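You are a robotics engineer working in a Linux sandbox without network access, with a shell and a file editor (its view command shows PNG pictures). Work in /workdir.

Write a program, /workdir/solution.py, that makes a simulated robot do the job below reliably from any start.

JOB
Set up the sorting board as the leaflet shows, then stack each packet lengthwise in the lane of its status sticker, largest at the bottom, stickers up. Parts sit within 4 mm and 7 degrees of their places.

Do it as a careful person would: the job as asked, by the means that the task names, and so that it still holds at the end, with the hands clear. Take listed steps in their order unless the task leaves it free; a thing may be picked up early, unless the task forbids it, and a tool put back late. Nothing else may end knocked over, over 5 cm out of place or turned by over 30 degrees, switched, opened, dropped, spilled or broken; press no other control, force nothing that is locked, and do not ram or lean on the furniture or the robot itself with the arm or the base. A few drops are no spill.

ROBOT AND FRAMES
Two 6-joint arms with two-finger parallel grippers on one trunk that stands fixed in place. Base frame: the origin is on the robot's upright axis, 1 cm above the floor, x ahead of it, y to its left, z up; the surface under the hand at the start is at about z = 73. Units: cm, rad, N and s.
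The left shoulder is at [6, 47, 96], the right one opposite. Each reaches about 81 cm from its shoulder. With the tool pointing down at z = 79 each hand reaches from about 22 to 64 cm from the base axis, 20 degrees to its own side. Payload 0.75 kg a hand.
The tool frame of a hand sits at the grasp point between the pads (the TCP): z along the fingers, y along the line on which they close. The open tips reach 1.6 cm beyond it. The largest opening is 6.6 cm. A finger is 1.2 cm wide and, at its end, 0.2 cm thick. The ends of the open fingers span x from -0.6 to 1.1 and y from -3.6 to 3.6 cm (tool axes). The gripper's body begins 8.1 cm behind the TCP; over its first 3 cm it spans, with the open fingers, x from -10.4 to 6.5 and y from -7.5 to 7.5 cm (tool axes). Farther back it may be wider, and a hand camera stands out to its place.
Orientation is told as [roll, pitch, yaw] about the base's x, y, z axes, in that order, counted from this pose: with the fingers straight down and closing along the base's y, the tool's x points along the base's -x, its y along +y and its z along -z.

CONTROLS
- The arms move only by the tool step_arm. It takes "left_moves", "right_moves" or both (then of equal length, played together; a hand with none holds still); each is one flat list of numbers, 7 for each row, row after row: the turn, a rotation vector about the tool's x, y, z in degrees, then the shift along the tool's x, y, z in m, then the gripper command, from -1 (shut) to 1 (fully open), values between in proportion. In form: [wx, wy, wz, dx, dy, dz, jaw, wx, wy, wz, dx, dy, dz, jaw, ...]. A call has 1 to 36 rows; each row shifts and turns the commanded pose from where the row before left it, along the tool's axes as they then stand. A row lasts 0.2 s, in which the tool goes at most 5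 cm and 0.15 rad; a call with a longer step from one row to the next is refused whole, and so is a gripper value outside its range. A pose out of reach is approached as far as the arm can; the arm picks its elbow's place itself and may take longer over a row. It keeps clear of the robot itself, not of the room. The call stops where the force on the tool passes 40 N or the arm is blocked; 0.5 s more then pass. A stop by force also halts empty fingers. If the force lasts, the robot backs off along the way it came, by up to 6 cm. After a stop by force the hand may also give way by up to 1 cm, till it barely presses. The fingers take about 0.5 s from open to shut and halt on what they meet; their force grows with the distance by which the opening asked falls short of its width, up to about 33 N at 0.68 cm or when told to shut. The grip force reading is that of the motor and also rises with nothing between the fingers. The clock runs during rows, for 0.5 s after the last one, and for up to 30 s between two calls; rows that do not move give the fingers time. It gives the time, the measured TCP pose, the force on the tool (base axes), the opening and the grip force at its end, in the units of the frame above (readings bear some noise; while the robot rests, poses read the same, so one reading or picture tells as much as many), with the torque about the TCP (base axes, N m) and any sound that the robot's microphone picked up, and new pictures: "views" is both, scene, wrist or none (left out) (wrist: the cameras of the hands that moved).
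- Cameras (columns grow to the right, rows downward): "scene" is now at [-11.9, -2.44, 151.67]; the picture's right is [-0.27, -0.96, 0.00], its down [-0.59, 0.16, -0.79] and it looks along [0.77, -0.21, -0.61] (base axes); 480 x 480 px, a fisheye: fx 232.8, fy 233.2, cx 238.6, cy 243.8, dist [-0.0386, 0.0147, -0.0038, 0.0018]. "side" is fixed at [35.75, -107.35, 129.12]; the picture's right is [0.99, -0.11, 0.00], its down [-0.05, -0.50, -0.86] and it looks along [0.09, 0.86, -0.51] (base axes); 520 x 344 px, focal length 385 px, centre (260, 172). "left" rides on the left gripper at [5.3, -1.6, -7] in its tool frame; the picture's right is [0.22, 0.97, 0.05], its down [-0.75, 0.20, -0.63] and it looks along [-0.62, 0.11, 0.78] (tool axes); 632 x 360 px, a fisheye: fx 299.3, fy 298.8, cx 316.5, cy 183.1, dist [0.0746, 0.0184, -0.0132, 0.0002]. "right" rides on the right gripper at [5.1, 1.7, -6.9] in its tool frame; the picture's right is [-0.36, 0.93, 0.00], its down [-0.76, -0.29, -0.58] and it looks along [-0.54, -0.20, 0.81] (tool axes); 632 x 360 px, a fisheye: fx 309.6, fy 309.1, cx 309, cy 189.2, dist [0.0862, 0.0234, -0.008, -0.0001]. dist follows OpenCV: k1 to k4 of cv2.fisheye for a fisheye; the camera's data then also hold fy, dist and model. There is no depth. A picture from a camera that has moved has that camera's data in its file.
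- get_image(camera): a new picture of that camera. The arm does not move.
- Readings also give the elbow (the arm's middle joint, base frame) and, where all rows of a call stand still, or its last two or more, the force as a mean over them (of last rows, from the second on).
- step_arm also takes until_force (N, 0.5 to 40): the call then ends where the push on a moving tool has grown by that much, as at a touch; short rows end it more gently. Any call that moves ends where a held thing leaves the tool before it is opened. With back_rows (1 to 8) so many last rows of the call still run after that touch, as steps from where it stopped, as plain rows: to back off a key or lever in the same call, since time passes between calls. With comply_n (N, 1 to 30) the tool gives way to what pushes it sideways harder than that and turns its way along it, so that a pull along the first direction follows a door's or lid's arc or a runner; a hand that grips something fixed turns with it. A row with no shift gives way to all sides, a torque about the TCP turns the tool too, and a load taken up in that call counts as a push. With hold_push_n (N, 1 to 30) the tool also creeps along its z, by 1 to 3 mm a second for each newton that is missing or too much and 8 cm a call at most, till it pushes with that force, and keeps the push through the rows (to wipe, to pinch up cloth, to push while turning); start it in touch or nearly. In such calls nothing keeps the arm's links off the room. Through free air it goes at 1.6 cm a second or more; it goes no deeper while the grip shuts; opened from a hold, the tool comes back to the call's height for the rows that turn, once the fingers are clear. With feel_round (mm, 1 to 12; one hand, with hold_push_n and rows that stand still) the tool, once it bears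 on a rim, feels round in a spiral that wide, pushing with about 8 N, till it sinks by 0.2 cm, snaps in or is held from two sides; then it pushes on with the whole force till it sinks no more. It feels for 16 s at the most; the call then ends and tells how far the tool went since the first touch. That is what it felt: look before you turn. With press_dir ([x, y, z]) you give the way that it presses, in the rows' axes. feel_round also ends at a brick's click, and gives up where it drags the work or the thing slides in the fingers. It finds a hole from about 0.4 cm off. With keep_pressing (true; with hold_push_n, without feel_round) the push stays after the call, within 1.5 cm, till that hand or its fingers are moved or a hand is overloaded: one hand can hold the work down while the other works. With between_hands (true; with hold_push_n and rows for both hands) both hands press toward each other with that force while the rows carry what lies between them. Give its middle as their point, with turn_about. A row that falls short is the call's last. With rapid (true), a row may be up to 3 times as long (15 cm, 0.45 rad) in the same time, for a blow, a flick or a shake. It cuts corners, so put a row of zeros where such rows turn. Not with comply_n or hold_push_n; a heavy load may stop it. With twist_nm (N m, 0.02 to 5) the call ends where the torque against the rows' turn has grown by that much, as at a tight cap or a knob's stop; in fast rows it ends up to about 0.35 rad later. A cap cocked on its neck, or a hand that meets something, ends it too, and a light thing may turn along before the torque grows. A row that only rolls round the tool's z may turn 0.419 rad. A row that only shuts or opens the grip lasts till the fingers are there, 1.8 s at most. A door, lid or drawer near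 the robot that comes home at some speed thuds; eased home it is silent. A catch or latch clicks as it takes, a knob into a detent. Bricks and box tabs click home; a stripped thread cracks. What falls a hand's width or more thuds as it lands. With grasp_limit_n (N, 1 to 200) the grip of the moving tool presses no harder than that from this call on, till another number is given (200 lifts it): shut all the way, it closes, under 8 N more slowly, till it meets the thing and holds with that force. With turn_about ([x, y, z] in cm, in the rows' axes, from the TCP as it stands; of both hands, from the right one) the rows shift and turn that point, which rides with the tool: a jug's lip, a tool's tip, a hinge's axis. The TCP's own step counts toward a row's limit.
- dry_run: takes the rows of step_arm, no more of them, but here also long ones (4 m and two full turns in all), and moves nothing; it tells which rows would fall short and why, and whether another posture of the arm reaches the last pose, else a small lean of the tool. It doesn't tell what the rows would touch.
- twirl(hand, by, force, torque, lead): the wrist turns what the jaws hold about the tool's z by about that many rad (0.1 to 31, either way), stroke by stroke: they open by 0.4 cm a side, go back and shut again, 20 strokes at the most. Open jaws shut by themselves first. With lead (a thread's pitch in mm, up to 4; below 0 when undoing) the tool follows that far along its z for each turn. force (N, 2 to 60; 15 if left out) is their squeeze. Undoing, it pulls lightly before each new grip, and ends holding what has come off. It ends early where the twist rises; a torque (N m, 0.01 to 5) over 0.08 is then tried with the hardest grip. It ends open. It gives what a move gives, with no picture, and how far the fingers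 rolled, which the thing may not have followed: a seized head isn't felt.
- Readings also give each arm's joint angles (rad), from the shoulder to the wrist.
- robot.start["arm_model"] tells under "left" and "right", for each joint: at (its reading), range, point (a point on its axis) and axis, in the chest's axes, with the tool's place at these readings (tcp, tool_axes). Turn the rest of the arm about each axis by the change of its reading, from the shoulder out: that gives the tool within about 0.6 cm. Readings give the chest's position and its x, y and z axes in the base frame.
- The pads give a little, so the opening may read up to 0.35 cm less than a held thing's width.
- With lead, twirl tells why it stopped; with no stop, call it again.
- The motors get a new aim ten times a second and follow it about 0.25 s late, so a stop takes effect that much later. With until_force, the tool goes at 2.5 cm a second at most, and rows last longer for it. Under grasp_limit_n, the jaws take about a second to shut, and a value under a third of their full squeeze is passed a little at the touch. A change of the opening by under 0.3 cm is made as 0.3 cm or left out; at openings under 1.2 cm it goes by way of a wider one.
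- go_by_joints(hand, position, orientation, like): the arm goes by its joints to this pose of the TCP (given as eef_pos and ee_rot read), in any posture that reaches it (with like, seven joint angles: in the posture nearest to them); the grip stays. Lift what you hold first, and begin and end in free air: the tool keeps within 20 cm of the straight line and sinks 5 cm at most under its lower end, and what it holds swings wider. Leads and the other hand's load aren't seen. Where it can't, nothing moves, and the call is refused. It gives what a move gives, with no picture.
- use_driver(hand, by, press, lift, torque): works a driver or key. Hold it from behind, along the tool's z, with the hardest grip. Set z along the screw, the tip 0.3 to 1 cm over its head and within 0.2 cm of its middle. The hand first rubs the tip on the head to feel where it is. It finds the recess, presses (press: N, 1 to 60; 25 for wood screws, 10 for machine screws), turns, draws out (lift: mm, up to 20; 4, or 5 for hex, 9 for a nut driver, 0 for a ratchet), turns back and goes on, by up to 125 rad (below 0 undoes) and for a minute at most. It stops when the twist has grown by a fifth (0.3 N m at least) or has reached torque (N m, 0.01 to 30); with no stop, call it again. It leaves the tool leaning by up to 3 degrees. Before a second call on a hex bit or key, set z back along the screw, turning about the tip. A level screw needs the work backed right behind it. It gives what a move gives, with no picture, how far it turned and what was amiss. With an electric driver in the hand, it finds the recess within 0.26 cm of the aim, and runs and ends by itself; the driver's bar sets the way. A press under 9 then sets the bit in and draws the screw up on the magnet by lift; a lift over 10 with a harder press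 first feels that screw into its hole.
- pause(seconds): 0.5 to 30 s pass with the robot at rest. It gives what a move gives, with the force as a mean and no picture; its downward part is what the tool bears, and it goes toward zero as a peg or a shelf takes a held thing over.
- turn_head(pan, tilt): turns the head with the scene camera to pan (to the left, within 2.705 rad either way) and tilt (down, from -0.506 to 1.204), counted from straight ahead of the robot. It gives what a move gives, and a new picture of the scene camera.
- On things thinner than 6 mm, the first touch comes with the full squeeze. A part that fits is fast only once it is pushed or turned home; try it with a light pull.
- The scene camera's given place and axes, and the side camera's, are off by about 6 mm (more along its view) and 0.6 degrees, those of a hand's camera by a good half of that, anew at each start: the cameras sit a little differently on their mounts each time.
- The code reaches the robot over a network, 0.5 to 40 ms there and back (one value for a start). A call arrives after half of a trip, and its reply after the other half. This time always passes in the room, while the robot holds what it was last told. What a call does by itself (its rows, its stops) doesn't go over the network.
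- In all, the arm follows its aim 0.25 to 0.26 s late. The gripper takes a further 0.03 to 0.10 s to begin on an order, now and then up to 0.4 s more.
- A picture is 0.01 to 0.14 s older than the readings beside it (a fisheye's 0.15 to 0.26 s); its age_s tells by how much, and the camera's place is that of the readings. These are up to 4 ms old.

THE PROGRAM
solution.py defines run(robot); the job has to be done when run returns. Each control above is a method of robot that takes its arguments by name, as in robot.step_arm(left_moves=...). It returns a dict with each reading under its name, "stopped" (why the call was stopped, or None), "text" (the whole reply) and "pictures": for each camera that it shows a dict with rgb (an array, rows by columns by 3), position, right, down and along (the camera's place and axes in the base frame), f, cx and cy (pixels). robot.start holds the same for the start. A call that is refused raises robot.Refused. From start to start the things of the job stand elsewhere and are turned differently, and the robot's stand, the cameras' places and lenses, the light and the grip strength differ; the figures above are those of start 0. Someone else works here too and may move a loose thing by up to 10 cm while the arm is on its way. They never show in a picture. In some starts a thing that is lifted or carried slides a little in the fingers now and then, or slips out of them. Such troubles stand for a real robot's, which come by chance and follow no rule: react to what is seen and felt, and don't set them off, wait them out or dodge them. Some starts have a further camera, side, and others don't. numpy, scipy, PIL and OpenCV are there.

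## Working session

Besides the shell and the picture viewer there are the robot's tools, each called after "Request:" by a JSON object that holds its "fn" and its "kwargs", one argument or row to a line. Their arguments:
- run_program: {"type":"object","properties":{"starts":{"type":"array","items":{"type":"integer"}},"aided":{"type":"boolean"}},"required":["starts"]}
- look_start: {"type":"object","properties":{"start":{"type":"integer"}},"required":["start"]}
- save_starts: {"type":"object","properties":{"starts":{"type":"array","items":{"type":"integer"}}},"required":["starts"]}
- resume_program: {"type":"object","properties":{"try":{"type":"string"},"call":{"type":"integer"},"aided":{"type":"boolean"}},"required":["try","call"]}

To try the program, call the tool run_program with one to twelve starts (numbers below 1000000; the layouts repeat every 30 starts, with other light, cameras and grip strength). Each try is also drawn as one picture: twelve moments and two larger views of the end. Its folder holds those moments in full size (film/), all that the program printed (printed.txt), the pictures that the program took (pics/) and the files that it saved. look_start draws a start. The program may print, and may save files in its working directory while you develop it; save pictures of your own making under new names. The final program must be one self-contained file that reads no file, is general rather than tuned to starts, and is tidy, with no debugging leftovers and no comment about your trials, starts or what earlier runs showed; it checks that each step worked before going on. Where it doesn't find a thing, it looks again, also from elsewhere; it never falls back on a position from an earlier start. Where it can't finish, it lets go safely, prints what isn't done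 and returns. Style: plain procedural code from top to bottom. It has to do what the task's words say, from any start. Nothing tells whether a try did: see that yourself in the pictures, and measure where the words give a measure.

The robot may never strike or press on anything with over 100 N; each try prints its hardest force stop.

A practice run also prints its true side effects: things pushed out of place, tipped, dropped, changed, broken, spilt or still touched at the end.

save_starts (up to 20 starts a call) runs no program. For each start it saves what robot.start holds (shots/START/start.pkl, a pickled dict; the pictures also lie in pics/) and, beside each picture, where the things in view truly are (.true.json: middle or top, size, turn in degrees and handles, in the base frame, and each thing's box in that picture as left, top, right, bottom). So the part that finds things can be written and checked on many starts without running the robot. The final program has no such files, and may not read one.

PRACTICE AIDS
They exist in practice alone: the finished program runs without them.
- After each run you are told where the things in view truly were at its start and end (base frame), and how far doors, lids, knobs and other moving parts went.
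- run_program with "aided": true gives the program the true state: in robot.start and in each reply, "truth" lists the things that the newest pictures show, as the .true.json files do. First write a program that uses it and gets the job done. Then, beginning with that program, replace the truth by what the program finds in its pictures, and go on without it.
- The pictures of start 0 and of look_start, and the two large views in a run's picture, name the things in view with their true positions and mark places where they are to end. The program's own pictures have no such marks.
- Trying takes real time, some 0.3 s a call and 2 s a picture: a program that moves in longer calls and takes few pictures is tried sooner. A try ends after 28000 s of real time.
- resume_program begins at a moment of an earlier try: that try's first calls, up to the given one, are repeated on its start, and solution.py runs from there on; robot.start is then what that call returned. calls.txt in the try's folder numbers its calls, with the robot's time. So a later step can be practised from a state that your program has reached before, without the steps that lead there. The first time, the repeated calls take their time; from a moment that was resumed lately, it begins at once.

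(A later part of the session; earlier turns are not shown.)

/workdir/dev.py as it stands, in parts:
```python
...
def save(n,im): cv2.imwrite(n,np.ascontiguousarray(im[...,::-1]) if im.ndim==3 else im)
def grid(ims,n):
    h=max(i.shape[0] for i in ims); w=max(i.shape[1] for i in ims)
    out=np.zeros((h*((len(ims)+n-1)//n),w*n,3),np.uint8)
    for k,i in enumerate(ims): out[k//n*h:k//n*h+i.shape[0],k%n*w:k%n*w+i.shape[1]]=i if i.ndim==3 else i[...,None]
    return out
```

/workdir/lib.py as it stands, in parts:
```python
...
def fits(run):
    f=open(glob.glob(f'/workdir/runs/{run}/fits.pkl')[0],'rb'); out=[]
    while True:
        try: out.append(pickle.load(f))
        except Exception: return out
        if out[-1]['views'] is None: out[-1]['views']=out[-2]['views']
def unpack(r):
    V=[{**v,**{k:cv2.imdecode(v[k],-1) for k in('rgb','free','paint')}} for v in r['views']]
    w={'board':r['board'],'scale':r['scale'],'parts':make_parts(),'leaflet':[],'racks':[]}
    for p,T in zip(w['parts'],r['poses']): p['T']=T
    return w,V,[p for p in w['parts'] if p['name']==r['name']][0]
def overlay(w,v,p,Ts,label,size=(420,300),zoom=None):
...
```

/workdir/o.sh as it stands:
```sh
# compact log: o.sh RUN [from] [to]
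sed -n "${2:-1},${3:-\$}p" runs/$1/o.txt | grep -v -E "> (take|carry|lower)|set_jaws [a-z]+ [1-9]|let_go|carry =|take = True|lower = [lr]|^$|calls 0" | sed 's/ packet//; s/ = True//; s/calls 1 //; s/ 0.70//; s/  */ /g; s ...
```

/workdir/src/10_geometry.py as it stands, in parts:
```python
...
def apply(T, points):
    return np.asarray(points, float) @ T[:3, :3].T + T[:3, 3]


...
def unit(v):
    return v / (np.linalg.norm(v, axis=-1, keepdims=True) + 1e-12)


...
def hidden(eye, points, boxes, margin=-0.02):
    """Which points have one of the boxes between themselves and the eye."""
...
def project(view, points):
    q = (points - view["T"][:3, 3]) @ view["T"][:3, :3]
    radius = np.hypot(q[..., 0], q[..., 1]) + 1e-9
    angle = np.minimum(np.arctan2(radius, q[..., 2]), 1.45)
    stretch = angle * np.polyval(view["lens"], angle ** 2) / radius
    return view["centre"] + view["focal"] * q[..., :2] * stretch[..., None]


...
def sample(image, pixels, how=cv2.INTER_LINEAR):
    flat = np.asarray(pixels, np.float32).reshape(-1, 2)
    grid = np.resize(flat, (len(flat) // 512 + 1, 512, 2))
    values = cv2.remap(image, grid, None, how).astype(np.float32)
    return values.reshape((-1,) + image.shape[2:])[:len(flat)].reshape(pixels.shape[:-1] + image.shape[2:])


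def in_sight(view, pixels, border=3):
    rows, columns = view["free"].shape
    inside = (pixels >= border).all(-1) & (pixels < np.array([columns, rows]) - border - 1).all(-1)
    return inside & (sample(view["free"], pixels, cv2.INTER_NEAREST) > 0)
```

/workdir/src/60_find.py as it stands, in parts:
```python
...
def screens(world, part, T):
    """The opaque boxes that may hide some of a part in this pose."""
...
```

View /workdir/v/a.png

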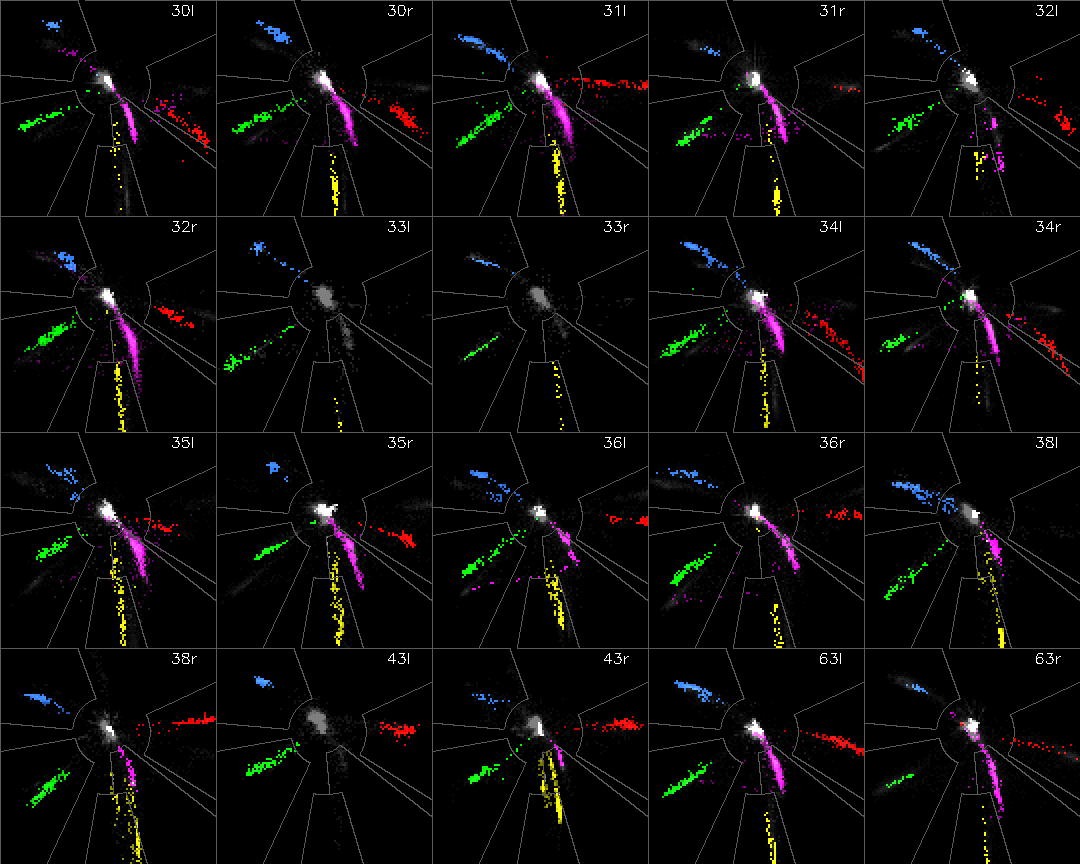

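```bash
cd /workdir && sh o.sh 017_start38 512 562 | grep -v -E "confirm|divider|small|medium|large"; python3 - <<'E'
exec(open('lib.py').read())
ims=[]
r=fits('017_start43')[56]; w,V,p=unpack(r)
for v in V: ims.append(overlay(w,v,p,[r['fit']['T']],'56',size=(400,330),zoom=1.8))
F=fits('017_start38')
for name,k in (('yellow sign',3),('red sign',3)):
    r=[r for r in F if r['name']==name and len(r['views'])>2 and r['t']<985]; r=max([x for x in r if x['t']==r[-1]['t']],key=lambda x:x['fit']['score']); w,V,p=unpack(r)
    for v in V[:k]: ims.append(overlay(w,v,p,[r['fit']['T']],'%d %.2f'%(r['n'],r['fit']['support']),size=(400,330),zoom=2.5))
r=[r for r in F if r['name']=='yellow sign' and len(r['views'])==1][-1]; w,V,p=unpack(r); ims.append(overlay(w,V[0],p,[r['fit']['T']],'%d'%r['n'],size=(400,330),zoom=1.6))
save('v/a.png',grid(ims,3))
E
```

```text
444 PLAN yellow sign move(r[l-38 tip[0. 1.8 4.6] r0 c0.5] -> r[l-38 tip[0. 1.8 4.6] r0 c1.4] at [50.9 4.4 73.9] yaw -173 last True c2.0)
448 fit151 yellow sign v1 sup 0.80 paint 1.00 n 70 mm [0.3 -1.1 -0.4] deg [0.1 -0. -0.1]
449 glide right mm [0.2 -0.5 -0.5] deg 0.1 F [2. 0. 3.]
450 fit152 yellow sign v1 sup 0.76 paint 1.00 n 88 mm [-0.3 1.2 -0.9] deg [-0.1 -0.1 0. ]
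451 glide right mm [-1.1 -0.3 -0.8] deg 0.6 F [-5. -1. 3.]
452 set_jaws right 0 open 0.41 N 33.0
453 STOPPED stopped in row 9 (right hand): the held thing left the tool; the commanded pose is now the measured one
453 glide right 1.20 = False mm [-0.8 -0.4 -3.8] deg 0.2 F [1. 1. -0.]
455 glide right 1.20 mm [2.5 1.4 11.9] deg 1.4 F [-1. 0. -5.]
455 > search yellow sign
455 > look_around [54.7 -29.3 85.5]
466 fit153 green sign v5 sup 0.58 paint 1.00 n 354 mm [-1.3 -1. -0. ] deg [-0.1 -0. -0.6]
466 fit158 yellow sign v5 sup 0.46 paint 0.57 n 417 mm [-0.3 3.3 3.9] deg [-0. -0. 5.6]
466 FOUND yellow sign [55.86 -26.69 74.88] up [-0.25 0.11 0.96]
466 look_around = None 
466 search = None 
466 PLAN yellow sign move(r[l-38 tip[0. 1.8 4.6] r0 c0.4] -> r[l-38 tip[0. 1.8 4.6] r0 c1.4] at [50.9 4.4 73.9] yaw -173 last True c1.8)
468 fit164 yellow sign v1 sup 0.40 paint 0.66 n 73 mm [1. 0.3 0.1] deg [0. 0. -3.9]
469 glide right mm [-1.2 -0. 0.5] deg 0.4 F [0. 0. 3.]
470 fit165 yellow sign v1 sup 0.38 paint 0.31 n 92 mm [0.2 1.8 0.1] deg [-0.1 -0.1 3.4]
471 glide right 1.20 mm [-0.5 -0.5 -1. ] deg 0.3 F [-0. -0. -5.]
471 take = False 
471 > look_around [55.2 -26.4 77.8]
483 fit166 yellow sign v6 sup 0.48 paint 0.80 n 541 mm [0.2 -5.9 -0.4] deg [-0.3 0.4 -0.7]
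```

View /workdir/v/a.png

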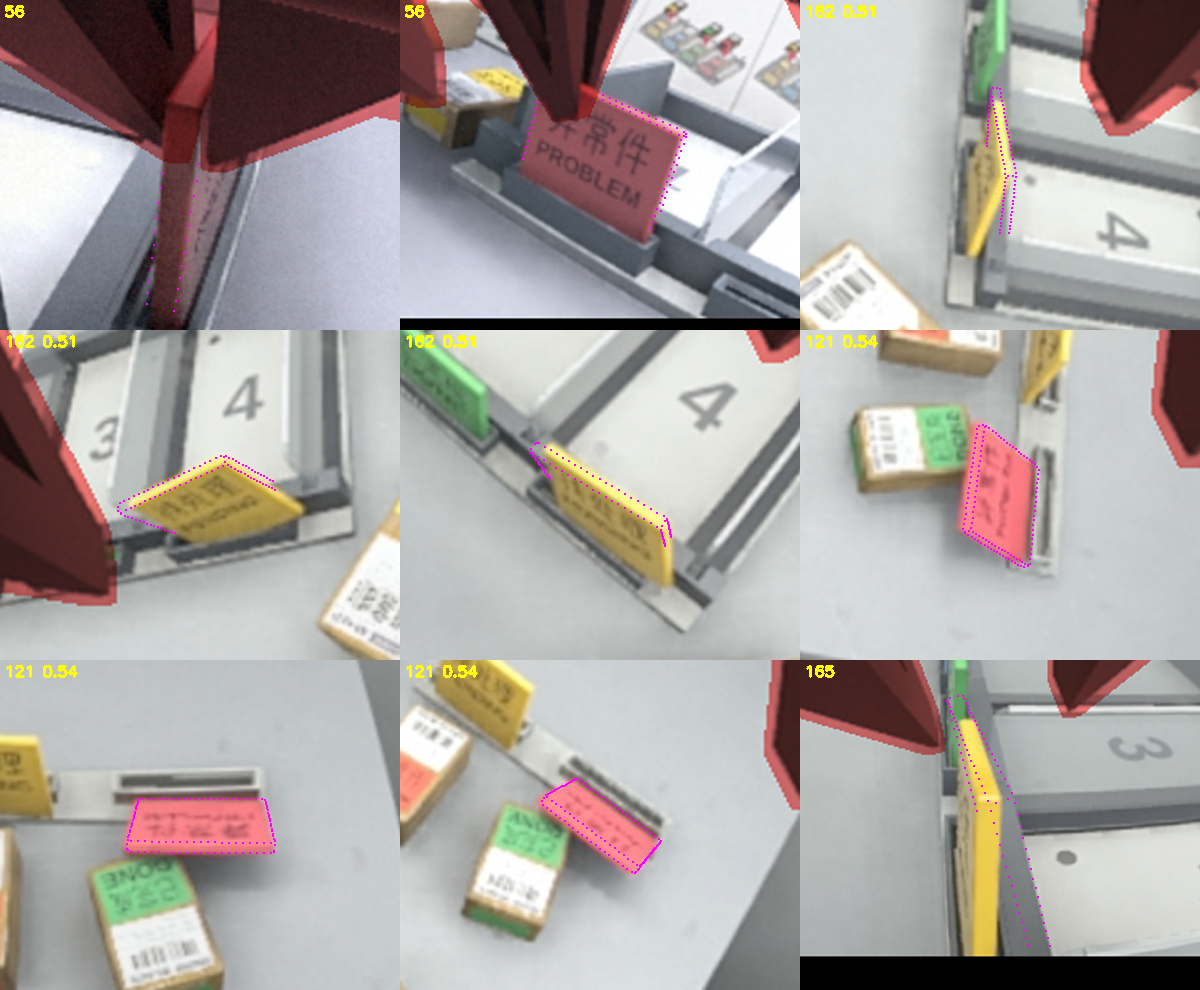

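```bash
cd /workdir && cat > m53.py <<'E'
from lib import *
R={}
for run in sorted(glob.glob('runs/01[67]_start*')):
    for r in fits(run[5:]):
        if 'sign' not in r['name'] or r['fit']['support']<0.68: continue
        w,V,p=unpack(r); T=r['fit']['T']; k=w['scale']; ot=screens(w,p,T)
        for v in V:
            e=v['T'][:3,3]; d=(e-apply(T,[0,0,3]))@T[:3,:3]; s=np.sign(d[0])
            if abs(unit(d)[0])<.6 or np.linalg.norm(d)>28: continue
            a,b=np.meshgrid(np.arange(5.8,0,-.04),np.arange(-3.2,3.2,.04),indexing='ij'); P=apply(T,np.stack([a*0+.25*s,b*s,a],-1)*k)
            px=project(v,P); im=sample(v['rgb'],px).max(2); m=in_sight(v,px)&~hidden(e,P.reshape(-1,3),ot).reshape(a.shape)
            if m.mean()<.6: continue
            x=R.setdefault(p['name'],[0,0]); x[0]=x[0]+im/np.percentile(im[m],70)*m; x[1]=x[1]+m
I=[x[0]/(x[1]+1e-9) for x in R.values()]; save('v/a.png',(np.hstack(I)*200).clip(0,255).astype(np.uint8))
for n,i in zip(R,I): print(n,(100*i[::-1,30:130].mean(1)[2::5]).round().astype(int))
E
python3 m53.py
```

```text
red sign [ 92 100 100 100 100 100  99  98  99  99  96  73  73  73  80  98  98  91  86  78  75  77  79  71  76  83  95  97 153]
yellow sign [ 93 101 101 101 101 101  97  97  95  96  92  70  69  68  75  97  97  86  84  79  80  74  74  79  77  90  97 101 153]
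green sign [ 97 100 100 100 100  99  98  97  96  94  68  70  69  71  67  82  98  82  84  88  83  78  87  83  79  91  97  99 170]
blue sign [ 91 101 101 100 100 100  95  94  96  97  98  85  75  75  87  98  98  87  88  78  79  75  77  69  79  83  95  95 152]
```

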